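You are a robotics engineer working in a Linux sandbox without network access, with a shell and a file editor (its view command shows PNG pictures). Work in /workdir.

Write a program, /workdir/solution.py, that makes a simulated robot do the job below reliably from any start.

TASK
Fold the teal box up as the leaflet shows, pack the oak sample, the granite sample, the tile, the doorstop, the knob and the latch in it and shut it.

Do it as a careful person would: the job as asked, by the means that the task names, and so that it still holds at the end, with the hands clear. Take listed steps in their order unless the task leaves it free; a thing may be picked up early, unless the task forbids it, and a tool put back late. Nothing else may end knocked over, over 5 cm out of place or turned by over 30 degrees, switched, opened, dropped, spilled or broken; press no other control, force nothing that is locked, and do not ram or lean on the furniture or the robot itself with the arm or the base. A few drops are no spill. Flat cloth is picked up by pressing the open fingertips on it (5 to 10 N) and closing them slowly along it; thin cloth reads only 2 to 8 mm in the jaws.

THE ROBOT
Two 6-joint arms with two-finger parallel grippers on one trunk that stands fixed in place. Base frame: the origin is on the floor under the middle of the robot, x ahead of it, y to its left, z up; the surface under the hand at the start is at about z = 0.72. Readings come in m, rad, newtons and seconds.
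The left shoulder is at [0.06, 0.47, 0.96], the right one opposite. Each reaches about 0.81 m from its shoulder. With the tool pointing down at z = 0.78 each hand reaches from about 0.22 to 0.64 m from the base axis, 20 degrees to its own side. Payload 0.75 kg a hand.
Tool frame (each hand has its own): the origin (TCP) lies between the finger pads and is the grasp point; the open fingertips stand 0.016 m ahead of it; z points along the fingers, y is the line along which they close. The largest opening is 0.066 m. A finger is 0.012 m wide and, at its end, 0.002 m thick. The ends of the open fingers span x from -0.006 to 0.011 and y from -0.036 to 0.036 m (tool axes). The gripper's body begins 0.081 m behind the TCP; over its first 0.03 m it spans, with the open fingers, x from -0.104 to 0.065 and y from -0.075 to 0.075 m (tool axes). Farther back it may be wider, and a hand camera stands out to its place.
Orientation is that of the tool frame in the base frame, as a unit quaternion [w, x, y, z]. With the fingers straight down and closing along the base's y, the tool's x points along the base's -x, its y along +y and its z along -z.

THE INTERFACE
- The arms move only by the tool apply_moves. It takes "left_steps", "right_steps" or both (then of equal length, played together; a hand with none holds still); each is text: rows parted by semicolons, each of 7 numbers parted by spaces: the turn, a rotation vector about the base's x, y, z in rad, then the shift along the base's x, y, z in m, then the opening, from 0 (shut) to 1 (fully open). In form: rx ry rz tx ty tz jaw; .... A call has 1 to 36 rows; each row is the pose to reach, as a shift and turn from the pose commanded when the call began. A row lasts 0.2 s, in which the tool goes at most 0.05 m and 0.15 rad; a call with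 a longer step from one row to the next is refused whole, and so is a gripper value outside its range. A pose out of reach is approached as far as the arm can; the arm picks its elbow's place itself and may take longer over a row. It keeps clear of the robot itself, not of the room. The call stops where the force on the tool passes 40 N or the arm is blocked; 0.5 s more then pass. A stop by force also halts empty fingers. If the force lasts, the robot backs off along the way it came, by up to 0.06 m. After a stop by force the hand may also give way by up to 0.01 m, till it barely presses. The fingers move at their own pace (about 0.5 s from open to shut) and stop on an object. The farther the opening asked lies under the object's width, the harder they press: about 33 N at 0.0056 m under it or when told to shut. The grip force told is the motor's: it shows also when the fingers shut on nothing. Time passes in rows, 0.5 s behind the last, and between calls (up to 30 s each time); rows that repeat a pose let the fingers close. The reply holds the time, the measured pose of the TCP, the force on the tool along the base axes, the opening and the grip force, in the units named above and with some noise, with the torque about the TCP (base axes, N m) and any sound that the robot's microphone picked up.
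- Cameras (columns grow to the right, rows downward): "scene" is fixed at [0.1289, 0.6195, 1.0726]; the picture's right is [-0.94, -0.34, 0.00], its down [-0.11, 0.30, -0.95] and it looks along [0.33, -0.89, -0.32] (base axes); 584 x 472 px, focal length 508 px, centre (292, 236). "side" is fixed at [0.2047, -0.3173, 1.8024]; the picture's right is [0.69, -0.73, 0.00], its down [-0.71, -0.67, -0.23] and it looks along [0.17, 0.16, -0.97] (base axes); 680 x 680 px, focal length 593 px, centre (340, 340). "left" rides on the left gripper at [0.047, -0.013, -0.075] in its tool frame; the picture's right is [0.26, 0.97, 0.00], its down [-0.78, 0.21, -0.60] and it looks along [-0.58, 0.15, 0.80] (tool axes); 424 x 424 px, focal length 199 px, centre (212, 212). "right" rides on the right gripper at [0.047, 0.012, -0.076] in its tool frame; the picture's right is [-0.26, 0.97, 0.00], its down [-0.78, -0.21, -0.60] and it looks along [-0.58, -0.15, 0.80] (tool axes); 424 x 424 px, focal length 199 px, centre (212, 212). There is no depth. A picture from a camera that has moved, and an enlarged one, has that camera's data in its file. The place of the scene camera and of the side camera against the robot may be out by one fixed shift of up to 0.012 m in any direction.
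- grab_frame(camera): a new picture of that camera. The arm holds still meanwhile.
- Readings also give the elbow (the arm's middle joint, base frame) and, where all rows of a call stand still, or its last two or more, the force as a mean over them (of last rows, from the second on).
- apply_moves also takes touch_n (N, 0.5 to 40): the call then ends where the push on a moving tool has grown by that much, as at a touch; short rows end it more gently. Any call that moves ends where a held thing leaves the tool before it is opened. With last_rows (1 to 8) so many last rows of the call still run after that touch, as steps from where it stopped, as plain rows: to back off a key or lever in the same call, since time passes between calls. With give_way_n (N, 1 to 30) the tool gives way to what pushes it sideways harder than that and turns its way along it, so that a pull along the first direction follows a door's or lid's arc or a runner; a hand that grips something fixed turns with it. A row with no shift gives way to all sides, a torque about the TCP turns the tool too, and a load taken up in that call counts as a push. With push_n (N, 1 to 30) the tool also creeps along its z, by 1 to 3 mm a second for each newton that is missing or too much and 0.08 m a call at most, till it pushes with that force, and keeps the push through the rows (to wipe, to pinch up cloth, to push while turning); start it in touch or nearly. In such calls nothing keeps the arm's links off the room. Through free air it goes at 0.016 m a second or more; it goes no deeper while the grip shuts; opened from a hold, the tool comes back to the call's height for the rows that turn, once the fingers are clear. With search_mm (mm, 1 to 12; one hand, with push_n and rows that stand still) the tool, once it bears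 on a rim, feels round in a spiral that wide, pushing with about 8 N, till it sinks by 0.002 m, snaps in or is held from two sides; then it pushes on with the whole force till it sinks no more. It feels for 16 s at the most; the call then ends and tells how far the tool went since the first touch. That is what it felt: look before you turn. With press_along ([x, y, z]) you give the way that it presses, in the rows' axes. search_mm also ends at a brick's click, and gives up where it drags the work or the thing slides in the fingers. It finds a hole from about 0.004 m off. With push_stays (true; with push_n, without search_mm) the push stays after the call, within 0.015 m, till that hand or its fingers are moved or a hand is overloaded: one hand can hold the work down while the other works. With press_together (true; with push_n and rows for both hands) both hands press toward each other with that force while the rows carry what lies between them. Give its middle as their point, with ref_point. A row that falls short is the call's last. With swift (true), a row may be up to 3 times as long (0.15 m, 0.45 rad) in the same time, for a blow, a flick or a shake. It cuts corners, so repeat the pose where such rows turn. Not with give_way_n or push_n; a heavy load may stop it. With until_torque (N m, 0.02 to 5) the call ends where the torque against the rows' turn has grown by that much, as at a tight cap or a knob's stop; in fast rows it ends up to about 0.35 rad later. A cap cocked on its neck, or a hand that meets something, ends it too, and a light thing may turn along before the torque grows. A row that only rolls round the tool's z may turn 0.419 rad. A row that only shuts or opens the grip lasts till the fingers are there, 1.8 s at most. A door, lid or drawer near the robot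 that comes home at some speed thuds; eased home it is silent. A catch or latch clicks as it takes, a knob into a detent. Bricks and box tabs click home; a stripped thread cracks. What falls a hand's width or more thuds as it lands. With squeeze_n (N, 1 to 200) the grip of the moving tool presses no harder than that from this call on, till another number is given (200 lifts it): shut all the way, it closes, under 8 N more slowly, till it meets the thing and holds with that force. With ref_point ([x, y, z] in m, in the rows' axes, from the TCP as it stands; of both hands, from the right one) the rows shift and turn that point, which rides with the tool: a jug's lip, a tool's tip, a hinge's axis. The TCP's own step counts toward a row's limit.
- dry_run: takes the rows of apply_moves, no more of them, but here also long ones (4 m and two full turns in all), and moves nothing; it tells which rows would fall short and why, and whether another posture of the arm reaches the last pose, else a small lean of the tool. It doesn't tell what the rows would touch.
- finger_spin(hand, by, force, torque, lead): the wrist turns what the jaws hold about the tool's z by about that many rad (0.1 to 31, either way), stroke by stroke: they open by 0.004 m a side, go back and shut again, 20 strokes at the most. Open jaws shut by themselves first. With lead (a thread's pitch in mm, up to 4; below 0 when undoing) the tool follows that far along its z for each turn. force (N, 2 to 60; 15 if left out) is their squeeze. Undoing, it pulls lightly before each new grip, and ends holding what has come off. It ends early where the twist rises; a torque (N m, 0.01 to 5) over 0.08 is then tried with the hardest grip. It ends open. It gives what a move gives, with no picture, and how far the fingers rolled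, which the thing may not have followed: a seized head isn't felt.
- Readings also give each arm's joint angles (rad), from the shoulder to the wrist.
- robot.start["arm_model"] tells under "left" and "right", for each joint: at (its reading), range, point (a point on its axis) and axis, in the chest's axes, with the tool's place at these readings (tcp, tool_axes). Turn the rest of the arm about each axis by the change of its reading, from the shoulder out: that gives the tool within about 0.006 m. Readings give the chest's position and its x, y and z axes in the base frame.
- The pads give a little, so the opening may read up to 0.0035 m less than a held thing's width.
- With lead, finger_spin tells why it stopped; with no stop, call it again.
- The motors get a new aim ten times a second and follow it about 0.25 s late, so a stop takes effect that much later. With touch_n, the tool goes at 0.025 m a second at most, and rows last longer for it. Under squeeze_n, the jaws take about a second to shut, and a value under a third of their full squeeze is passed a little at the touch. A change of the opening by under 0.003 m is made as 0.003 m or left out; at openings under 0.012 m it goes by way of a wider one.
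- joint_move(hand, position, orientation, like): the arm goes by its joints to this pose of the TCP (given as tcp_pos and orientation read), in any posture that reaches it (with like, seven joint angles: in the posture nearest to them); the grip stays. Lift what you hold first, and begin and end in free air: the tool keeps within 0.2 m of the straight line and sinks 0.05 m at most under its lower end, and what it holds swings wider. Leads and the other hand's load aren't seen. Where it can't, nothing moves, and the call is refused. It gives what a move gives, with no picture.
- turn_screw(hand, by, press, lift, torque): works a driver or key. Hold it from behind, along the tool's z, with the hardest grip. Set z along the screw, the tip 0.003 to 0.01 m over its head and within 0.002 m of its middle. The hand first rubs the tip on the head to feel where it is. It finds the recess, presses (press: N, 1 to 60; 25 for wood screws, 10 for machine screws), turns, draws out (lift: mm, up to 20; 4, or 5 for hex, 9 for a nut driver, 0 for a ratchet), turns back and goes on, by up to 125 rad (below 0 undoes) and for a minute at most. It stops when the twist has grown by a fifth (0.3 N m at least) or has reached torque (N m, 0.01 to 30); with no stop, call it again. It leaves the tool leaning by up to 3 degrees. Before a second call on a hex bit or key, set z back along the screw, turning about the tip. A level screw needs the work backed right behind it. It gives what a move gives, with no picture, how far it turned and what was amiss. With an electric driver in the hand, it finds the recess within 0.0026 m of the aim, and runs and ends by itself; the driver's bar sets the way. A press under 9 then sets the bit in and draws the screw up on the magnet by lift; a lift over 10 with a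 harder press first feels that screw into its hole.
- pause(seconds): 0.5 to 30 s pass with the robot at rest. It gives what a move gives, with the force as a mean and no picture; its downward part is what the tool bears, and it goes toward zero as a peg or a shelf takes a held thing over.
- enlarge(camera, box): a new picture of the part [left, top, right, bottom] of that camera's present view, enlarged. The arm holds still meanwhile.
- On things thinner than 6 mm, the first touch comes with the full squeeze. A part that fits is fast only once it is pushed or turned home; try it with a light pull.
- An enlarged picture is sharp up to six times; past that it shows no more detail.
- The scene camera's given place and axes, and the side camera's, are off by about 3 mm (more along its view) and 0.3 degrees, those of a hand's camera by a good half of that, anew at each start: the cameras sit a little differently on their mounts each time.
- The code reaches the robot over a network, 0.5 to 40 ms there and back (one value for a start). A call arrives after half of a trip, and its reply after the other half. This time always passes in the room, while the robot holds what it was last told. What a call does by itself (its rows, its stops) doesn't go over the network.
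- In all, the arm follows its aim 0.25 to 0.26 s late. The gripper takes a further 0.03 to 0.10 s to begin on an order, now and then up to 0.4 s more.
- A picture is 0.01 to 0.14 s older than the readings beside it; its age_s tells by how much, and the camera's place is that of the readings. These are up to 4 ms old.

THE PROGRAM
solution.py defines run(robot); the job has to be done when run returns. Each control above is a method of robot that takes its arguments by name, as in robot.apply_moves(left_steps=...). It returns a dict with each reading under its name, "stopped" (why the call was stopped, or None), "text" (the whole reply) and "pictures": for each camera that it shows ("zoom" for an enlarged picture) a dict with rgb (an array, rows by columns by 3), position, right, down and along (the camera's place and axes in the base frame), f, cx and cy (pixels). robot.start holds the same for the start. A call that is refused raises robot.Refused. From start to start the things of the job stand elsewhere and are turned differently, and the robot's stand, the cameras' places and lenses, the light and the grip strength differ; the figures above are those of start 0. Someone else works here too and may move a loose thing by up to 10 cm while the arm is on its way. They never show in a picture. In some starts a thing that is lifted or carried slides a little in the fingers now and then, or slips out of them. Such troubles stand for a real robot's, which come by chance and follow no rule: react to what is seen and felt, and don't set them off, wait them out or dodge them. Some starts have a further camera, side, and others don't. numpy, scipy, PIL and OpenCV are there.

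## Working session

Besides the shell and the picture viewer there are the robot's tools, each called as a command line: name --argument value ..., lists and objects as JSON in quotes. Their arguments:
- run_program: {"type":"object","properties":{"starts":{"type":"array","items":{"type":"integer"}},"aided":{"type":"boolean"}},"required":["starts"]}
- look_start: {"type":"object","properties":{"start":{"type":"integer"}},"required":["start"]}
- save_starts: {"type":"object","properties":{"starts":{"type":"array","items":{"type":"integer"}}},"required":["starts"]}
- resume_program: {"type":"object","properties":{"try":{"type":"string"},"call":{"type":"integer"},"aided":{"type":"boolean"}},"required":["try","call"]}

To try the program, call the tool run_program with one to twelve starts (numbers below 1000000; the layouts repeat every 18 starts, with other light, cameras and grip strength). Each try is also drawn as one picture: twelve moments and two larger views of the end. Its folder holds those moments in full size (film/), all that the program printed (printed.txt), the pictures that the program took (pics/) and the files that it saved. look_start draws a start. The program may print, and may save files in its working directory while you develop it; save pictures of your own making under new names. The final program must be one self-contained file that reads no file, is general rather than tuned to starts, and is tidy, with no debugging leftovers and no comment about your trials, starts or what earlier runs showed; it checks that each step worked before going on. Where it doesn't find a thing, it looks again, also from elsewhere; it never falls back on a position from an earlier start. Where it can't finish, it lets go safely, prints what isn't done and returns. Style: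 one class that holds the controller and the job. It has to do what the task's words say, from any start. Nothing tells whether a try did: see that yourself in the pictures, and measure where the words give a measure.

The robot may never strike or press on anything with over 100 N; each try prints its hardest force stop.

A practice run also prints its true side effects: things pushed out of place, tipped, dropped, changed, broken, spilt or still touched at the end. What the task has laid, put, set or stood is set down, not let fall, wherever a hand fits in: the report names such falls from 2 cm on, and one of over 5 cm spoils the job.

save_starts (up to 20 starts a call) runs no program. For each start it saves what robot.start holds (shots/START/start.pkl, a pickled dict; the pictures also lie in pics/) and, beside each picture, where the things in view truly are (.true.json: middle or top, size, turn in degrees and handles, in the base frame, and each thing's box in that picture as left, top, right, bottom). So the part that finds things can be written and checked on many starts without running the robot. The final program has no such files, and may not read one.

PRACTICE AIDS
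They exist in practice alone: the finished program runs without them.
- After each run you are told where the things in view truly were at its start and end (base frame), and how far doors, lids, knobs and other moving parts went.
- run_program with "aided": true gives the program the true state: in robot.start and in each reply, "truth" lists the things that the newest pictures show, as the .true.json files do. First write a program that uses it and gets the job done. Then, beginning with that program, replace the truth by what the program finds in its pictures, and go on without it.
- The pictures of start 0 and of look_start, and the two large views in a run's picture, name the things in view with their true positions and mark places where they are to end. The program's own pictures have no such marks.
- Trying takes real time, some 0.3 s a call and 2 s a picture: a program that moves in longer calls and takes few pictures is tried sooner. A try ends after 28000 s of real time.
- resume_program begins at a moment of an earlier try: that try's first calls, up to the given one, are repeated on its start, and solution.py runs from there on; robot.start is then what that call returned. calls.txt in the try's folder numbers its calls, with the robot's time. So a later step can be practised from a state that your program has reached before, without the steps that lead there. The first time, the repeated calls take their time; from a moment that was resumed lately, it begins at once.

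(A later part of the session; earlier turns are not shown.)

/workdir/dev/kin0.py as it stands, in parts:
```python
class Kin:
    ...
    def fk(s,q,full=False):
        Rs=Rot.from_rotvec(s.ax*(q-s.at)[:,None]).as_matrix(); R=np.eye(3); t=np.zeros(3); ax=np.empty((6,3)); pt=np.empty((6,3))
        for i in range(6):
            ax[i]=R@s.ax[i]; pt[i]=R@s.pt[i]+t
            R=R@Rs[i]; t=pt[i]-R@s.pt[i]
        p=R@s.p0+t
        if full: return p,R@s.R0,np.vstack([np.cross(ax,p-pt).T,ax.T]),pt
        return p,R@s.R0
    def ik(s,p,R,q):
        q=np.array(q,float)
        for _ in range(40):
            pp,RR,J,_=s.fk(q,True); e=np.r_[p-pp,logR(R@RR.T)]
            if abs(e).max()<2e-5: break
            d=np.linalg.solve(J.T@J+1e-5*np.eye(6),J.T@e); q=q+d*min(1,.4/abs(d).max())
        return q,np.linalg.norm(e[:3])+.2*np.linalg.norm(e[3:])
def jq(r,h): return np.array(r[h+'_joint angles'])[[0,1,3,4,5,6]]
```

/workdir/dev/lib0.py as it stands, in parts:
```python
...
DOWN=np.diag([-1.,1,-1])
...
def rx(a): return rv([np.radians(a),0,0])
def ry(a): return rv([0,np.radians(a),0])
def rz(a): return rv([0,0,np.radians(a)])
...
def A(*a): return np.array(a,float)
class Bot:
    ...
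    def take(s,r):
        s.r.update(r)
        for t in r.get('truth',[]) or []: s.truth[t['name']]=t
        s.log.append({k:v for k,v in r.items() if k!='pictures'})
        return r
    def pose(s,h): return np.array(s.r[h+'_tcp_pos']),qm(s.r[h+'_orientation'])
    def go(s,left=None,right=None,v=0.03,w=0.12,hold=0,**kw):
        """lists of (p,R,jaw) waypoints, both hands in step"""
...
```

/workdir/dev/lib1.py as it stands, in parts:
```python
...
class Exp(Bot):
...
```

View /workdir/v/a.png

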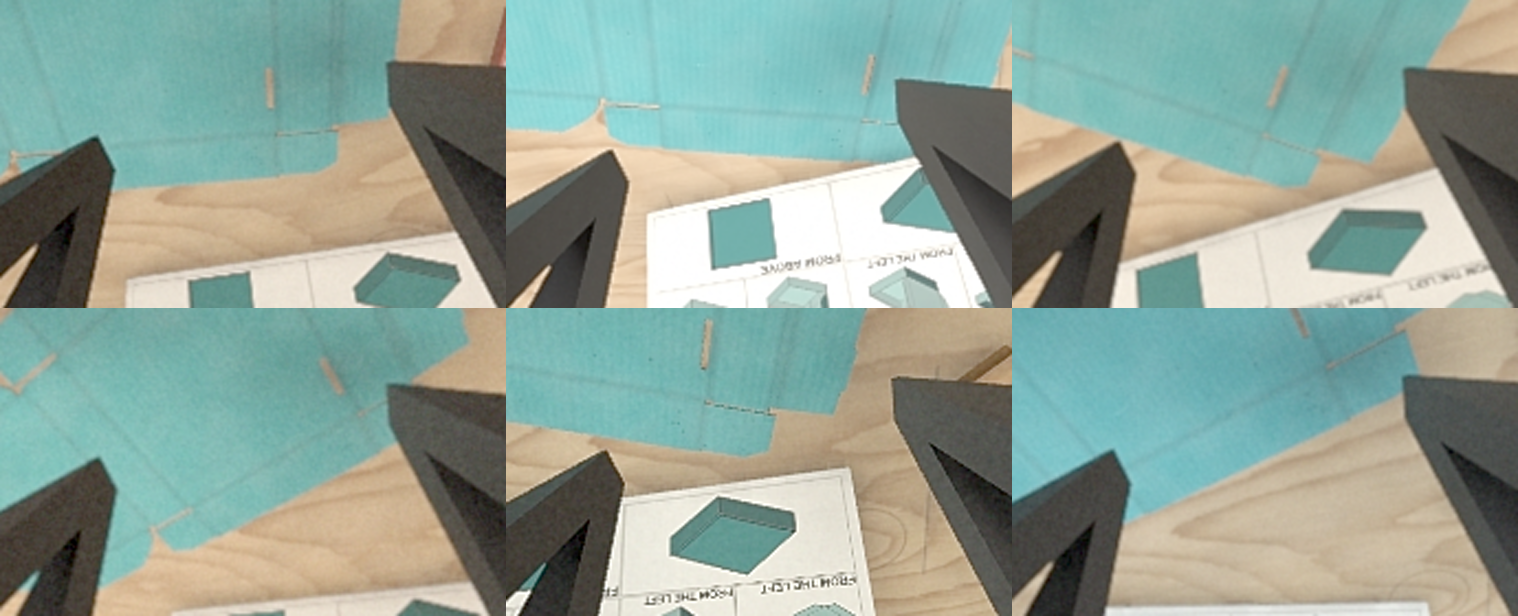

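```bash
cd /workdir; ls dev runs v | head -120
```

```text
dev:
cal_005_start24.pkl
cal_005_start6.pkl
e1.py
e2.py
e3.py
e4.py
e5.py
e6.py
kin0.py
lib0.py
lib1.py
mk
mont.py
off.py
vis0.py

runs:
002_start0
004_start6
005_start24
005_start6
006_start8
007_start6
008_start6
009_start6
010_start6
011_start13
011_start6

v:
a.png
blank.png
m_scene0.png
m_scene1.png
m_side0.png
m_side1.png
```

```bash
cd /workdir/dev; cat lib0.py kin0.py vis0.py lib1.py off.py mk
```

```text
import numpy as np, pickle, time
from scipy.spatial.transform import Rotation as Rot
np.set_printoptions(precision=4, suppress=True, linewidth=200)
DOWN=np.diag([-1.,1,-1])
def rv(v): return Rot.from_rotvec(v).as_matrix()
def rx(a): return rv([np.radians(a),0,0])
def ry(a): return rv([0,np.radians(a),0])
def rz(a): return rv([0,0,np.radians(a)])
def logR(R): return Rot.from_matrix(R).as_rotvec()
def qm(q): return Rot.from_quat([q[1],q[2],q[3],q[0]]).as_matrix()
def A(*a): return np.array(a,float)
class Bot:
    def __init__(s,robot):
        s.robot=robot; s.r=dict(robot.start); s.log=[]
        s.cmd={h:s.pose(h) for h in('left','right')}
        s.jaw={h:min(1,s.r[h+'_width']/0.0659) for h in('left','right')}
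        s.truth={}; s.take(robot.start)
    def take(s,r):
        s.r.update(r)
        for t in r.get('truth',[]) or []: s.truth[t['name']]=t
        s.log.append({k:v for k,v in r.items() if k!='pictures'})
        return r
    def pose(s,h): return np.array(s.r[h+'_tcp_pos']),qm(s.r[h+'_orientation'])
    def go(s,left=None,right=None,v=0.03,w=0.12,hold=0,**kw):
        """lists of (p,R,jaw) waypoints, both hands in step"""
        way={h:([x] if isinstance(x,tuple) else x) for h,x in(('left',left),('right',right)) if x is not None}
        cur={h:(*s.cmd[h],s.jaw[h]) for h in way}; rows={h:[] for h in way}
        for i in range(max(len(x) for x in way.values())):
            nxt={}
            n=1
            for h in way:
                p,R,j=way[h][min(i,len(way[h])-1)]
                p=cur[h][0] if p is None else np.array(p,float); R=cur[h][1] if R is None else R; j=cur[h][2] if j is None else j
                nxt[h]=(p,R,j)
                n=max(n,int(np.ceil(np.linalg.norm(p-cur[h][0])/v)),int(np.ceil(np.linalg.norm(logR(R@cur[h][1].T))/w)))
            for h in way:
                d=logR(nxt[h][1]@cur[h][1].T)
                for k in range(1,n+1):
                    t=k/n
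                    rows[h].append((cur[h][0]+t*(nxt[h][0]-cur[h][0]),rv(t*d)@cur[h][1],cur[h][2]+t*(nxt[h][2]-cur[h][2])))
            cur=nxt
        for h in way: rows[h]+=[rows[h][-1]]*hold
        N=len(next(iter(rows.values())))
        for a in range(0,N,36):
            args={}
            for h in way:
                p0,R0=s.cmd[h]
                args[h+'_steps']='; '.join(' '.join('%.5f'%x for x in (*logR(R@R0.T),*(p-p0),j)) for p,R,j in rows[h][a:a+36])
            r=s.take(s.robot.apply_moves(**args,**kw))
            for h in way:
                p,R,j=rows[h][a:a+36][-1]; s.cmd[h]=(p,R); s.jaw[h]=j
            if r['stopped']:
                print('STOP',r['stopped'])
                for h in way: s.cmd[h]=s.pose(h)
                break
        return r
    def show(s,tag='',hs=('left','right')):
        o=f"[{tag}] t={s.r['t']}"
        for h in hs:
            p,R=s.pose(h)
            o+=f" {h[0]}: p={p} e={np.round((p-s.cmd[h][0])*1000,1)} er={np.round(np.degrees(logR(R@s.cmd[h][1].T)),1)} F={s.r[h+'_force']} w={s.r[h+'_width']}"
        print(o)
    def angles(s,r=None):
        r=r or s.r
        print('    ',{t['name'][9:]:t['now'] for t in r.get('truth',[]) if 'now' in t},[(t['centre'],t['yaw'],t['tilt']) for t in r.get('truth',[]) if t['name']=='teal box'])
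    def grab(s,c): return s.take(s.robot.grab_frame(camera=c))
    def zoom(s,c,box): return s.take(s.robot.enlarge(camera=c,box=[int(b) for b in box]))
    def zoom_at(s,c,P,half):
        pic=s.robot.start['pictures'][c] if c in s.robot.start['pictures'] else s.grab(c)['pictures'][c]
        d=np.array(P)-pic['position']; z=d@pic['along']
        u=pic['cx']+pic['f']*(d@pic['right'])/z; v=pic['cy']+pic['f']*(d@pic['down'])/z; k=pic['f']*half/z
        H,W=pic['rgb'].shape[:2]; kx=k*W/H
        u=np.clip(u,kx,W-kx); v=np.clip(v,k,H-k)
        return s.zoom(c,[u-kx,v-k,u+kx,v+k])
    def save(s): pickle.dump(s.log,open('log.pkl','wb'))
class Kin:
    def __init__(s,start,h):
        m=start['arm_model'][h]; k=[0,1,3,4,5,6]
        C=np.array(start['chest axes'],float).T; c=np.array(start['chest position'],float)
        C=np.eye(3); c=A(0,0,.96)
        s.at=np.array(m['at'])[k]; s.lim=np.array(m['range'])[k]
        s.pt=np.array(m['point'])[k]@C.T+c; s.ax=np.array(m['axis'])[k]@C.T; s.ax/=np.linalg.norm(s.ax,axis=1,keepdims=True)
        s.p0=C@m['tcp']+c; s.R0=C@Rot.from_matrix(np.array(m['tool_axes']).T).as_matrix()
    def fk(s,q,full=False):
        Rs=Rot.from_rotvec(s.ax*(q-s.at)[:,None]).as_matrix(); R=np.eye(3); t=np.zeros(3); ax=np.empty((6,3)); pt=np.empty((6,3))
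        for i in range(6):
            ax[i]=R@s.ax[i]; pt[i]=R@s.pt[i]+t
            R=R@Rs[i]; t=pt[i]-R@s.pt[i]
        p=R@s.p0+t
        if full: return p,R@s.R0,np.vstack([np.cross(ax,p-pt).T,ax.T]),pt
        return p,R@s.R0
    def ik(s,p,R,q):
        q=np.array(q,float)
        for _ in range(40):
            pp,RR,J,_=s.fk(q,True); e=np.r_[p-pp,logR(R@RR.T)]
            if abs(e).max()<2e-5: break
            d=np.linalg.solve(J.T@J+1e-5*np.eye(6),J.T@e); q=q+d*min(1,.4/abs(d).max())
        return q,np.linalg.norm(e[:3])+.2*np.linalg.norm(e[3:])
def jq(r,h): return np.array(r[h+'_joint angles'])[[0,1,3,4,5,6]]
import cv2
THICK=0.003
def mirror(poly): return [(-x,y) for x,y in poly][::-1]
def sym(half): return half+mirror(half)
def _panels():
    P={'floor':(None,None,None,sym([(96.5,-101.5),(96.5,101.5)])),
       'front':('floor',(0,101.5),(0,1),sym([(96.5,101.5),(98,107),(98,150.5)])),
       'rim':('front',(0,150.5),(0,1),sym([(93.8,150.5),(93.8,157.3)])),
       'inner':('rim',(0,157.3),(0,1),sym([(93.8,157.3),(91,203.5),(71,203.5),(69,206.3),(38,206.3),(36,203.5)])),
       'back':('floor',(0,-101.5),(0,-1),sym([(96.3,-151),(96.3,-101.5)])),
       'lid':('back',(0,-151),(0,-1),sym([(92.5,-344),(92.5,-151)])),
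       'tuck':('lid',(0,-343),(0,-1),sym([(75.5,-385),(86,-343)]))}
    half={'side':('floor',(96.5,0),(1,0),[(96.5,-99),(145.5,-99),(145.5,99),(96.5,99)]),
          'fear':('side',(0,98.2),(0,1),[(100,98.2),(143.7,98.2),(143.7,136.5),(134.5,157),(100,157)]),
          'bear':('side',(0,-98.2),(0,-1),[(100,-155),(134.3,-155),(143.5,-135.5),(143.5,-98.2),(100,-98.2)]),
          'wing':('lid',(91,0),(1,0),[(91,-337.5),(133,-321.5),(133,-202),(122,-181),(114,-170.5),(107,-164),(100,-160),(91,-157.5)])}
    for n,(par,h,d,poly) in half.items():
        for s,k in(('+',1),('-',-1)):
            P[n+s]=(par+s if par=='side' else par,(k*h[0],h[1]),(k*d[0],d[1]),poly if k>0 else mirror(poly))
    return {n:(par,h and A(h[0],h[1],THICK*500)/1000,d and A(d[1],-d[0],0),np.array(poly)/1000) for n,(par,h,d,poly) in P.items()}
PANELS=_panels()
def frames(ang):
    F={}
    for n,(par,h,ax,_) in PANELS.items():
        if par is None: F[n]=(np.eye(3),np.zeros(3)); continue
        R=rv(ax*np.radians(ang.get(n,0.))); Rp,tp=F[par]
        F[n]=(Rp@R,tp+Rp@(h-R@h))
    return F
def _samples(step=0.004):
    pts=[];tan=[];own=[]
    for i,(n,(_,_,_,poly)) in enumerate(PANELS.items()):
        for a,b in zip(poly,np.roll(poly,-1,0)):
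            L=np.linalg.norm(b-a)
            if L<0.006: continue
            k=max(1,int(L/step)-1)
            for t in (np.arange(k)+1)/(k+1):
                for z in(0,THICK):
                    pts.append([*(a+t*(b-a)),z]);tan.append([*(b-a)/L,0]);own.append(i)
    return np.array(pts),np.array(tan),np.array(own)
EDGE,EDGE_DIR,EDGE_OF=_samples()
class Cam:
    def __init__(s,pic):
        s.rgb=pic['rgb']; s.p=np.array(pic['position'],float); s.f=pic['f']; s.c=A(pic['cx'],pic['cy'])-.5
        s.R=Rot.from_matrix(np.array([pic['right'],pic['down'],pic['along']],float).T).as_matrix()
    def moved(s,d,about):
        import copy; o=copy.copy(s); Q=rv(d[3:]); o.R=Q@s.R; o.p=about+d[:3]+Q@(s.p-about); return o
    def proj(s,P):
        q=(P-s.p)@s.R
        return s.c+s.f*q[...,:2]/np.maximum(q[...,2:],1e-3),q[...,2]
    def ray(s,uv):
        uv=np.asarray(uv,float); return np.concatenate([(uv-s.c)/s.f,np.ones(uv.shape[:-1]+(1,))],-1)@s.R.T
    def on_plane(s,uv,z):
        d=s.ray(uv); return s.p+d*((z-s.p[2])/d[...,2])[...,None]
def world_frames(pose,ang):
    B=rz(pose[2]); o=A(pose[0],pose[1],.72)
    return [(B@R,o+B@t) for R,t in frames(ang).values()]
def place(F,P,own):
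    R=np.array([f[0] for f in F]); t=np.array([f[1] for f in F])
    return np.einsum('nij,nj->ni',R[own],P)+t[own]
def inside(poly,q):
    a=poly[:,None,:]; b=np.roll(poly,-1,0)[:,None,:]
    with np.errstate(divide='ignore',invalid='ignore'):
        x=a[...,0]+(q[:,1]-a[...,1])*(b[...,0]-a[...,0])/(b[...,1]-a[...,1])
    return (((a[...,1]>q[:,1])!=(b[...,1]>q[:,1]))&(q[:,0]<x)).sum(0)%2==1
def hits(F,o,d):
    """depth of the nearest panel along rays o+t d, and which"""
    best=np.full(len(d),np.inf); who=np.full(len(d),-1)
    for i,((R,t),pan) in enumerate(zip(F,PANELS.values())):
        ol=(o-t)@R; dl=d@R
        for z in(0,THICK):
            with np.errstate(divide='ignore',invalid='ignore'): k=(z-ol[2])/dl[:,2]
            m=(k>0)&(k<best); 
            if m.any():
                m[m]=inside(pan[3],ol[:2]+k[m,None]*dl[m,:2]); best[m]=k[m]; who[m]=i
    return best,who
def sample(img,uv): return cv2.remap(img,uv[...,0].astype('f'),uv[...,1].astype('f'),cv2.INTER_LINEAR,borderMode=cv2.BORDER_REPLICATE)
def tealness(rgb):
    f=cv2.GaussianBlur(rgb.astype('f'),(0,0),.7)
    return (f[...,1]-f[...,0])/(f[...,1]+f[...,0]+20),f
def outline(cam,F):
    P=place(F,EDGE,EDGE_OF); uv,z=cam.proj(P)
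    u2,_=cam.proj(place(F,EDGE+1e-4*EDGE_DIR,EDGE_OF)); t=u2-uv; t/=np.linalg.norm(t,axis=1,keepdims=True)+1e-12
    n=t[:,::-1]*[1,-1]
    H,W=cam.rgb.shape[:2]
    ok=(z>.02)&(uv>3).all(1)&(uv[:,0]<W-4)&(uv[:,1]<H-4)
    idx=np.flatnonzero(ok); uv=uv[idx]; n=n[idx]
    a=hits(F,cam.p,cam.ray(uv+.05*n))[1]>=0; b=hits(F,cam.p,cam.ray(uv-.05*n))[1]>=0
    n[a]*=-1; k=a!=b
    idx,uv,n=idx[k],uv[k],n[k]
    # top and bottom edge of one place: keep the outer
    d=np.full(len(EDGE),np.nan); full,_=cam.proj(P)
    k=((uv-full[idx^1])*n).sum(1)>=0
    idx,uv,n=idx[k],uv[k],n[k]
    k=np.ones(len(idx),bool)
    for o in(1.5,3.5): k&=hits(F,cam.p,cam.ray(uv+o*n))[1]<0
    return idx[k],uv[k],n[k]
def match(cam,F,reach):
    if not hasattr(cam,'teal'): cam.teal,cam.img=tealness(cam.rgb)
    idx,uv,n=outline(cam,F)
    if not len(idx): return idx,uv,n
    s=np.arange(-reach-3,reach+3.01,.5); line=uv[:,None]+s[:,None]*n[:,None]
    T=sample(cam.teal,line); C=sample(cam.img,line)
    G=C[...,1]-C[...,0]; V=C.max(-1); wood=(C[...,0]-C[...,2])/(C[...,0]+C[...,2]+20)
    k=5
    score=(G[:,k-2:-k-2]-G[:,k+2:len(s)-k+2])*(T[:,:-2*k]>.12)*(T[:,2*k:]<.03)*((V[:,2*k:]>55)|(wood[:,2*k:]>.2))
    score=score*np.exp(-.5*(s[k:-k]/reach)**2)
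    j=score.argmax(1); good=score.max(1)>6; j=j+k; r=np.arange(len(j))
    win=G[r[:,None],j[:,None]+np.arange(-k,k+1)]; dg=np.maximum(win[:,:-1]-win[:,1:],0)**2
    off=s[j]+(dg*(np.arange(-k,k)+.5)*.5).sum(1)/(dg.sum(1)+1e-9)
    return idx[good],(uv+off[:,None]*n)[good],n[good]
def fit(cams,abouts,pose,ang,free={},pose_sd=(1e-5,1e-5,1e-3),cam_sd=(.01,3.),reaches=(25,15,8,5,3,2,2)):
    names=list(free); nc=len(cams)
    for c in cams:
        if not hasattr(c,'teal'): c.teal,c.img=tealness(c.rgb)
    sd=np.concatenate([pose_sd,[free[n] for n in names]]+[[cam_sd[0]]*3+[np.radians(cam_sd[1])]*3]*nc)
    x=np.zeros(len(sd)); m=3+len(names)
    def unpack(x):
        y=x*sd; a=dict(ang)
        for n,v in zip(names,y[3:m]): a[n]=a.get(n,0)+v
        return np.array(pose)+y[:3],a,[c.moved(y[m+6*i:m+6*i+6],abouts[i]) for i,c in enumerate(cams)]
    for reach in reaches:
        p,a,cs=unpack(x); F=world_frames(p,a); M=[match(c,F,reach) for c in cs]
        def res(x):
            p,a,cs=unpack(x); F=world_frames(p,a)
            return np.concatenate([((c.proj(place(F,EDGE[i],EDGE_OF[i]))[0]-uv)*n).sum(1) for c,(i,uv,n) in zip(cs,M)])
        r=res(x); J=np.array([(res(x+1e-3*e)-r)/1e-3 for e in np.eye(len(x))]).T; dx=np.zeros(len(x))
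        for _ in range(6):
            w=1/(1+((r+J@dx)/(reach*.3))**2)/(1+reach*.3)**2
            Hs=J.T@(w[:,None]*J)+np.eye(len(x)); dx=-np.linalg.solve(Hs,J.T@(w*r)+x)
        x=x+dx
    r=res(x); p,a,cs=unpack(x)
    return dict(pose=p,ang=a,cams=cs,d=(x*sd)[m:].reshape(-1,6),n=int((abs(r)<1).sum()),N=len(r),rms=float(np.sqrt(np.mean(np.minimum(r**2,4)))) if len(r) else 9,M=M,r=r,sd=np.sqrt(np.diag(np.linalg.inv(Hs)))*sd)
def draw(cam,pose,ang,M=None,k=2):
    im=cv2.resize(cam.rgb,None,fx=k,fy=k,interpolation=cv2.INTER_CUBIC); F=world_frames(pose,ang)
    P=place(F,EDGE,EDGE_OF); uv,z=cam.proj(P); d=P-cam.p; vis=(hits(F,cam.p,d)[0]>.995)&(z>.02)
    for u in uv[vis]:
        if abs(u).max()<3000: cv2.circle(im,tuple(np.round((u+.5)*k-.5).astype(int)),0,(255,0,0),-1)
    if M is not None:
        for u in M[1]: cv2.circle(im,tuple(np.round((u+.5)*k-.5).astype(int)),1,(255,255,0),-1)
    return im
TIPZ=0.016; W=0.0659
class Exp(Bot):
    def __init__(s,robot,dq=None):
        super().__init__(robot)
        s.K={h:Kin(robot.start,h) for h in('left','right')} if 'arm_model' in robot.start else None
        s.dq=dq or {h:np.zeros(6) for h in s.K}; s.off={h:(np.zeros(3),np.eye(3)) for h in s.K}; s.aim={}
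    def setbox(s,x,y,yaw): s.B=rz(yaw); s.o=A(x,y,.72); s.box=(x,y,yaw)
    def err(s,h):
        q=jq(s.r,h); p0,R0=s.K[h].fk(q); p1,R1=s.K[h].fk(q+s.dq[h]); return p1-p0,R1@R0.T
    def true(s,h):
        p,R=s.pose(h); dp,dR=s.err(h); return s.B.T@(p+dp-s.o),s.B.T@dR@R
    def toread(s,h,p,R):
        p=s.o+s.B@p; R=s.B@R; q,_=s.K[h].ik(p,R,jq(s.r,h)); p0,R0=s.K[h].fk(q); p1,R1=s.K[h].fk(q-s.dq[h]); return p+p1-p0,R1@R0.T@R
    def mv(s,left=None,right=None,fix=0,**kw):
        """waypoints (p,R,width) in the box frame"""
        way={h:([x] if isinstance(x,tuple) else x) for h,x in(('left',left),('right',right)) if x is not None}
        def conv(h,x):
            p,R=s.toread(h,x[0],x[1]); return (p+s.off[h][0],s.off[h][1]@R,min(1,max(0,x[2]/W)))
        r=s.go(**{h:[conv(h,x) for x in way[h]] for h in way},**kw)
        for h in way: s.aim[h]=way[h][-1]
        for i in range(fix):
            todo={}
            for h in way:
                p,R=s.true(h); e=s.aim[h][0]-p; er=s.aim[h][1]@R.T
                if np.linalg.norm(e)>.001 or np.linalg.norm(logR(er))>.01:
                    s.off[h]=(s.off[h][0]+s.B@e*.9,s.B@rv(.9*logR(er))@s.B.T@s.off[h][1]); todo[h]=conv(h,s.aim[h])
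            if not todo: break
            r=s.go(**todo)
        return r
    def tips(s,h):
        p,R=s.true(h); w=s.r[h+'_width']/2
        return np.array([p+R@A(.002,k*w,TIPZ) for k in(-1,1)])
    def rep(s,tag,hs=('right',),cam=None):
        if cam: s.grab(cam)
        o=f'[{tag}] '
        for h in hs: o+=f"{h[0]} tips {np.round(s.tips(h)*1e3,1).tolist()} F={np.round(s.B.T@s.r[h+'_force'],0)} g={s.r[h+'_grip_force']} "
        T=s.r.get('truth',[])
        o+=str({t['name'][9:]:t['now'] for t in T if 'now' in t and abs(t['now'])>.5})+str([(t['centre'],t['yaw'],t['tilt']) for t in T if t['name']=='teal box'])
        if 'sound' in s.r['text']: o+=' '+[l for l in s.r['text'].split('\n') if 'sound' in l][0]
        print(o)
def at(P,R,w,k=0,dz=0):
    """pose that puts fingertip k (-1,0,1) at P"""
    return (np.array(P,float)-R@A(.002,k*w/2,TIPZ+dz),R,w)
DQ6={'right':A(10.5,8.8,-12.1,-26,4.3,-4.3)/1e3,'left':A(3.6,-11.2,11.2,-15.5,-13.9,-2.6)/1e3}
import json,glob,sys,os
from PIL import Image
exec(open('/workdir/dev/lib0.py').read()); exec(open('/workdir/dev/vis0.py').read())
def loadpic(f):
    j=json.load(open(f[:-4]+'.json')); j['rgb']=np.array(Image.open(f).convert('RGB')); return j
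def grid(ims,cols,out):
    H=max(i.shape[0] for i in ims); W=max(i.shape[1] for i in ims)
    ims=[np.pad(i,((0,H-i.shape[0]),(0,W-i.shape[1]),(0,0))) for i in ims]; ims+=[ims[0]*0]*(-len(ims)%cols)
    Image.fromarray(np.vstack([np.hstack(ims[i:i+cols]) for i in range(0,len(ims),cols)])).save(out)
exec(open('/workdir/dev/kin0.py').read())
#!/bin/bash
cd /workdir/dev; cat "$@" > ../solution.py; python3 -m py_compile ../solution.py
```

View /workdir/start0/pics/000_side.png

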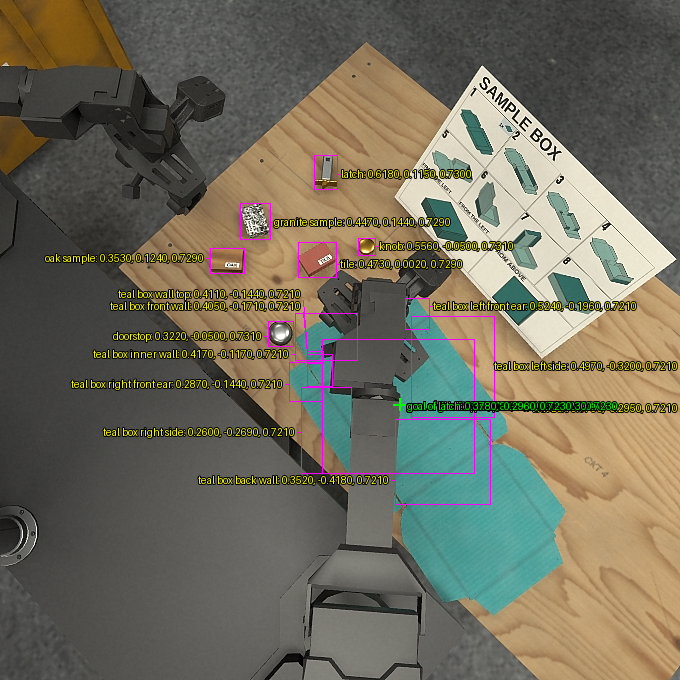

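View /workdir/start0/pics/000_scene.png

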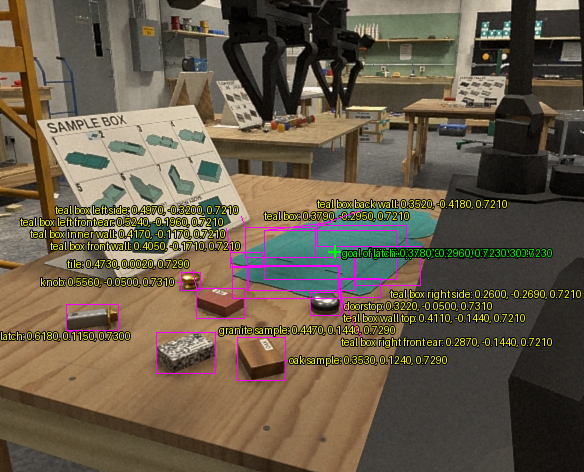

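```bash
cd /workdir/dev; cat e6.py; cat ../runs/011_start6/printed.txt | tail -40; ls ../runs/011_start6; cat ../shots/6/pics/*side.true.json | head -c 3500
```

```text
def run(robot):
    b=Exp(robot); rng=np.random.default_rng(1); D=[]
    for h,y in(('left',.2),('right',-.2)):
        r=b.take(robot.joint_move(hand=h,position=[.36,y,.95],orientation=[0,0,1,0])); b.cmd[h]=(A(.36,y,.95),DOWN)
    print(r['text']); print(robot.dry_run(right_steps='0 0 0 0.4 0 0 1')['text'])
    for (x,y,z,a,tx,ty) in [(.36,.2,.85,0,0,0),(.45,.16,.83,-90,30,0),(.3,.3,.83,90,0,-30),(.45,.45,.83,0,-20,0),(.3,.14,.83,60,45,0),(.42,.3,.83,-60,0,30)]:
        base={'right':(A(x,-y,z),rx(tx)@ry(ty)@rz(a)@DOWN),'left':(A(x,y,z),rx(-tx)@ry(ty)@rz(-a)@DOWN)}
        b.go(**{h:(*base[h],1) for h in base})
        q0={h:b.K[h].ik(*base[h],jq(b.r,h))[0] for h in base}
        dq=np.zeros(6)
        for i in range(16):
            dq=np.clip(dq+rng.normal(size=6)*A(.015,.02,.025,.04,.035,.05),-.08,.08)
            b.go(**{h:(*b.K[h].fk(q0[h]+dq),1) for h in base},hold=i%2)
            D.append({h:(q0[h]+dq,jq(b.r,h),b.r[h+'_force'],b.r[h+'_ft_torque'],b.pose(h),i) for h in base})
    pickle.dump((D,b.log[0]),open('id.pkl','wb'))
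t: 2.3
left_tcp_pos: [0.3594, 0.2004, 0.9474]
left_orientation: [-0.004, 0.003, 1.0, 0.002]
left_force: [1.7, -0.8, 2.1]
left_ft_torque: [0.05, 0.14, -0.04]
left_width: 0.0659
left_grip_force: 0.1
left_joint angles: [0.731, 0.208, 0.0, 1.682, 0.003, 1.26, 0.726]
left_elbow: [0.1491, 0.3901, 1.2411]
right_tcp_pos: [0.3584, -0.1999, 0.9391]
right_orientation: [-0.011, -0.001, 1.0, -0.01]
right_force: [4.2, 3.5, 0.2]
right_ft_torque: [-0.08, 0.12, 0.01]
right_width: 0.0659
right_grip_force: 0.0
right_joint angles: [0.737, 0.227, 0.0, 1.682, 0.0, 1.26, 0.735]
right_elbow: [0.153, -0.3861, 1.2389]
chest position: [-0.0, -0.0, 0.96]
chest axes: [[1.0, 0.0, 0.0], [0.0, 1.0, 0.0], [0.0, 0.0, 1.0]]
right hand would fall short: row 1 (row 1: the arm is stretched; short by 0.192 m and 0.0 rad; no clear posture reaches the last pose from here)
STOP stopped in row 14 (right hand): the force on the tool passed its limit at 45 N (the readings are from after the stop) (hand on the other arm); the commanded pose is now the measured one
calls.txt
film
film.png
id.pkl
pics
printed.txt
solution.py
{"time_s": 0.0, "things": [{"name": "teal box", "centre": [0.447, -0.156, 0.721], "size": [0.193, 0.203, 0.003], "yaw": -170.0, "tilt": 0, "foot_top_z": [0.72, 0.723], "box": [342, 306, 456, 416]}, {"name": "oak sample", "centre": [0.268, 0.173, 0.729], "size": [0.06, 0.042, 0.018], "yaw": -67.0, "tilt": 0, "foot_top_z": [0.72, 0.738], "box": [190, 388, 225, 415]}, {"name": "teal box inside", "top": [0.447, -0.158, 0.723], "size": [0.166, 0.166], "yaw": -170.0}, {"name": "granite sample", "centre": [0.565, 0.218, 0.729], "size": [0.06, 0.042, 0.018], "yaw": -100.0, "tilt": 0, "foot_top_z": [0.72, 0.738], "box": [214, 235, 252, 268]}, {"name": "tile", "centre": [0.437, 0.289, 0.729], "size": [0.06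, 0.042, 0.018], "yaw": 39.0, "tilt": 0, "foot_top_z": [0.72, 0.738], "box": [162, 284, 195, 321]}, {"name": "doorstop", "centre": [0.36, 0.123, 0.731], "size": [0.044, 0.044, 0.022], "yaw": -65.0, "tilt": 0, "foot_top_z": [0.72, 0.742], "box": [235, 351, 260, 375]}, {"name": "knob", "centre": [0.588, 0.107, 0.731], "size": [0.032, 0.032, 0.022], "yaw": -72.0, "tilt": 0, "foot_top_z": [0.72, 0.742], "box": [282, 246, 298, 263]}, {"name": "latch", "centre": [0.464, 0.148, 0.73], "size": [0.069, 0.044, 0.02], "yaw": 172.0, "tilt": 0, "foot_top_z": [0.72, 0.74], "box": [236, 291, 264, 325]}, {"name": "teal box right front ear", "centre": [0.306, -0.051, 0.721], "handles": [[0.306, -0.028, 0.721]], "moves": "turns", "axis": [0.99, 0.17, 0.0], "pivot": [0.31, -0.08, 0.721], "now": -0.0, "shut_open": [90.0, 0.0], "box": [310, 402, 344, 429]}, {"name": "teal box right side", "centre": [0.327, -0.177, 0.721], "moves": "turns", "axis": [-0.17, 0.99, 0.0], "pivot": [0.352, -0.173, 0.721], "now": 0.0, "shut_open": [90.0, 0.0], "box": [343, 404, 447, 440]}, {"name": "teal box front wall", "centre": [0.425, -0.032, 0.721], "moves": "turns", "axis": [0.99, 0.17, 0.0], "pivot": [0.43, -0.056, 0.721], "now": -0.0, "shut_open": [90.0, 0.0], "box": [316, 302, 353, 404]}, {"name": "teal box wall top", "centre": [0.421, -0.004, 0.721], "moves": "turns", "axis": [0.99, 0.17, 0.0], "pivot": [0.421, -0.008, 0.721], "now": -0.0, "shut_open": [90.0, 0.0], "box": [313, 304, 327, 400]}, {"name": "teal box inner wall", "centre": [0.416, 0.023, 0.721], "handles": [[0.413, 0.039, 0.721]], "moves": "turns", "axis": [0.99, 0.17, 0.0], "pivot": [0.42, -0.001, 0.721], "now": 0.0, "shut_open": [90.0, 0.0], "box": [289, 303, 324, 399]}, {"name": "teal box right back ear", "centre": [0.349, -0.301, 0.721],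 "handles": [[0.357, -0.321, 0.721]], "moves": "turns", "axis": [-0.99, -0.17, 0.0], "pivot": [0.344, -0.274, 0.721], "now": 0.0, "shut_open": [90.0, 0.0], "box": [445, 417, 477, 442]}, {"name": "teal box back wall", "centre": [0.468, -0.281, 0.721], "moves": "turns", "axis": [-0.99, -0.17, 0.0], "pivot": [0.464, -0.256, 0.721], "now": -0.0, "shut_open": [90.0, 0.0], "box": [449, 317, 482, 418]}, {"name": "teal box left front ear", "centre": [0.544, -0.01, 0.721], "handles": [[0.531, 0.011, 0.721]], "moves": "turns", "axis": [0.99, 0.17, 0.0], "pivot": [0.55, -0.039, 0.721], "now": -0.0, "shut_open": [90.0, 0.0], "box": [324, 281, 357, 305]}]}
```

```bash
cd /workdir/dev; cat > fitfr.py <<'E'
exec(open('off.py').read())
from scipy.optimize import least_squares
for st in (6,13):
    D,s0=pickle.load(open(f'../runs/011_start{st}/id.pkl','rb'))
    for h in('left','right'):
        K=Kin(s0,h)
        qc=np.array([d[h][0] for d in D]); q=np.array([d[h][1] for d in D]); ii=np.array([d[h][5] for d in D])
        # gravity levers
        L=[]
        for x in q:
            p,R,J,pt=K.fk(x,True); ax=J[3:].T
            def lev(j,P): return np.cross(ax[j],P-pt[j])[2]
            wr=p-R[:,2]*.2; g=p-R[:,2]*.11+R[:,0]*0
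            L.append([[lev(j,pt[2]) if j<2 else 0,lev(j,wr) if j<3 else 0,lev(j,g)] for j in range(6)])
        L=np.array(L); tau=L@A(1.2,.9,1.1)*9.81*A(1,1,1,1,1,1)
        e=(qc-q)*1e3; dq=np.diff(q,axis=0,prepend=q[:1])*1e3
        good=(ii>0)&(np.abs(e).max(1)<60)
        print(st,h,good.sum())
        for j in range(6):
            o=f' j{j} tau {tau[good,j].min():.2f}..{tau[good,j].max():.2f}'
            for s in(1,-1):
                m=good&(s*dq[:,j]>5)
                X=np.c_[np.ones(m.sum()),tau[m,j]-tau[good,j].mean(),dq[m,j]-s*20] ; c=np.linalg.lstsq(X,e[m,j],rcond=1e-6)[0]
                o+=f' | {s:+d}: n={m.sum()} c={np.round(c,2)} sd {np.std(e[m,j]-X@c):.1f} hold:{np.mean((e[m,j]-X@c)[ii[m]%2==1]):.1f}'
            print(o)
E
python3 fitfr.py
```

```text
6 left 30
 j0 tau 0.00..0.00 | +1: n=8 c=[ 0.06  0.   -0.14] sd 1.7 hold:0.1 | -1: n=12 c=[-2.44  0.   -0.05] sd 0.8 hold:0.2
 j1 tau -11.69..-9.44 | +1: n=5 c=[4.77 1.34 0.84] sd 1.5 hold:-0.6 | -1: n=6 c=[-29.21   1.87  -0.2 ] sd 1.4 hold:-0.5
 j2 tau -5.28..-4.53 | +1: n=4 c=[ 0.44  3.88 -0.13] sd 0.8 hold:-0.0 | -1: n=6 c=[-14.23 -20.04   0.31] sd 1.9 hold:0.4
 j3 tau -0.03..0.42 | +1: n=14 c=[ 3.17 11.08  0.03] sd 2.0 hold:0.2 | -1: n=9 c=[-3.26  4.67  0.1 ] sd 1.6 hold:0.5
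 j4 tau -0.08..0.12 | +1: n=10 c=[ 1.51 20.04  0.04] sd 3.7 hold:0.7 | -1: n=9 c=[-4.99 -1.75  0.01] sd 2.8 hold:-0.4
 j5 tau -0.00..0.00 | +1: n=11 c=[    -1.75 -15118.72      0.18] sd 2.8 hold:-0.7 | -1: n=14 c=[     -5.62 -105598.37      -0.16] sd 3.5 hold:0.7
6 right 30
 j0 tau 0.00..0.00 | +1: n=8 c=[ 1.52  0.   -0.04] sd 1.1 hold:1.0 | -1: n=10 c=[-1.28  0.   -0.04] sd 1.0 hold:-0.1
 j1 tau -11.68..-9.44 | +1: n=5 c=[-6.57 -0.92 -0.34] sd 2.0 hold:-0.9 | -1: n=8 c=[-30.77  -0.25   0.06] sd 0.9 hold:0.3
 j2 tau -5.25..-4.53 | +1: n=5 c=[-0.31  6.6   0.23] sd 1.6 hold:0.0 | -1: n=9 c=[-14.44   3.95   0.08] sd 3.4 hold:1.0
 j3 tau -0.03..0.42 | +1: n=14 c=[0.94 4.66 0.05] sd 2.5 hold:-0.6 | -1: n=9 c=[-3.35  9.74 -0.  ] sd 2.9 hold:-0.5
 j4 tau -0.08..0.11 | +1: n=10 c=[3.64 0.12 0.05] sd 3.6 hold:-0.1 | -1: n=10 c=[ -3.21 -21.48   0.04] sd 2.6 hold:-0.3
 j5 tau -0.00..0.00 | +1: n=10 c=[    5.22 -4372.66     0.03] sd 4.0 hold:0.7 | -1: n=16 c=[  -2.54 9943.75   -0.05] sd 2.7 hold:1.2
13 left 30
 j0 tau 0.00..0.00 | +1: n=9 c=[ 1.11  0.   -0.08] sd 1.9 hold:-0.3 | -1: n=12 c=[-1.14  0.    0.  ] sd 1.5 hold:-0.2
 j1 tau -11.70..-9.42 | +1: n=4 c=[5.75 2.53 1.08] sd 1.5 hold:-0.7 | -1: n=7 c=[-29.67   0.92  -0.01] sd 1.1 hold:-0.1
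 j2 tau -5.27..-4.52 | +1: n=5 c=[ 1.97 -1.65  0.07] sd 1.3 hold:0.0 | -1: n=5 c=[-18.63  42.85  -0.09] sd 1.0 hold:-0.7
 j3 tau -0.03..0.42 | +1: n=18 c=[ 3.02 12.25  0.08] sd 3.8 hold:0.4 | -1: n=10 c=[-1.57  3.29 -0.05] sd 3.6 hold:0.5
 j4 tau -0.09..0.13 | +1: n=8 c=[  3.99 -29.25  -0.01] sd 2.6 hold:-0.3 | -1: n=11 c=[ -2.4  -26.48   0.16] sd 2.1 hold:0.5
 j5 tau -0.00..0.00 | +1: n=10 c=[    4.42 -8145.7      0.01] sd 5.1 hold:-0.1 | -1: n=17 c=[    -3.28 -14997.47      0.06] sd 3.9 hold:-1.1
13 right 30
 j0 tau 0.00..0.00 | +1: n=8 c=[ 0.08  0.   -0.22] sd 2.1 hold:-0.1 | -1: n=12 c=[-2.17  0.   -0.01] sd 1.3 hold:0.6
 j1 tau -11.71..-9.43 | +1: n=5 c=[-1.78  0.32  0.17] sd 0.7 hold:-0.3 | -1: n=7 c=[-29.44   4.45   0.14] sd 1.8 hold:0.1
 j2 tau -5.26..-4.53 | +1: n=5 c=[-2.98  4.42 -0.23] sd 2.1 hold:-0.0 | -1: n=8 c=[-15.65 -13.03   0.17] sd 2.9 hold:1.1
 j3 tau -0.03..0.42 | +1: n=14 c=[2.85 2.12 0.08] sd 4.2 hold:-2.0 | -1: n=8 c=[-1.08 14.32  0.01] sd 1.4 hold:-0.3
 j4 tau -0.08..0.12 | +1: n=10 c=[  3.11 -28.83   0.09] sd 1.8 hold:0.9 | -1: n=9 c=[ -5.28 -42.24  -0.01] sd 3.6 hold:0.1
 j5 tau -0.00..0.00 | +1: n=12 c=[     2.04 -24496.12      0.02] sd 3.5 hold:-0.4 | -1: n=16 c=[   -3.94 62975.49     0.  ] sd 4.6 hold:3.1
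```

```bash
cd /workdir/dev; cat > e7.py <<'E'
def run(robot):
    b=Exp(robot); rng=np.random.default_rng(1); D=[]
    for h,y in(('left',.3),('right',-.3)):
        r=b.take(robot.joint_move(hand=h,position=[.36,y,.95],orientation=[0,0,1,0])); b.cmd[h]=(A(.36,y,.95),DOWN)
    for (x,y,z,a,tx,ty) in [(.36,.22,.85,0,0,0),(.45,.2,.85,-90,30,0),(.3,.3,.85,90,0,-30),(.3,.47,.85,0,0,0),(.36,.2,.85,60,45,0),(.42,.3,.85,-60,0,30),(.3,.6,.85,0,0,0),(.4,.3,.95,0,-20,0)]:
        base={'right':(A(x,-y,z),rx(tx)@ry(ty)@rz(a)@DOWN),'left':(A(x,y,z),rx(-tx)@ry(ty)@rz(-a)@DOWN)}
        b.go(**{h:(*base[h],1) for h in base})
        q0={h:b.K[h].ik(*base[h],jq(b.r,h))[0] for h in base}
        sg=np.ones(6)
        for i in range(10):
            sg=-sg if i%4 else sg*A(1,-1,1,-1,1,-1)
            dq=sg*A(.02,.03,.03,.05,.05,.05)*rng.uniform(.7,1.3,6)
            b.go(**{h:(*b.K[h].fk(q0[h]+dq),1) for h in base},hold=(i//2)%2*2,v=[.03,.008][i%3==0])
            D.append({h:(q0[h]+dq,jq(b.r,h),b.r[h+'_force'],b.r[h+'_ft_torque'],b.pose(h),i) for h in base})
    pickle.dump((D,b.log[0]),open('id.pkl','wb'))
E
./mk lib0.py kin0.py lib1.py e7.py
```

```text
(no output)
```

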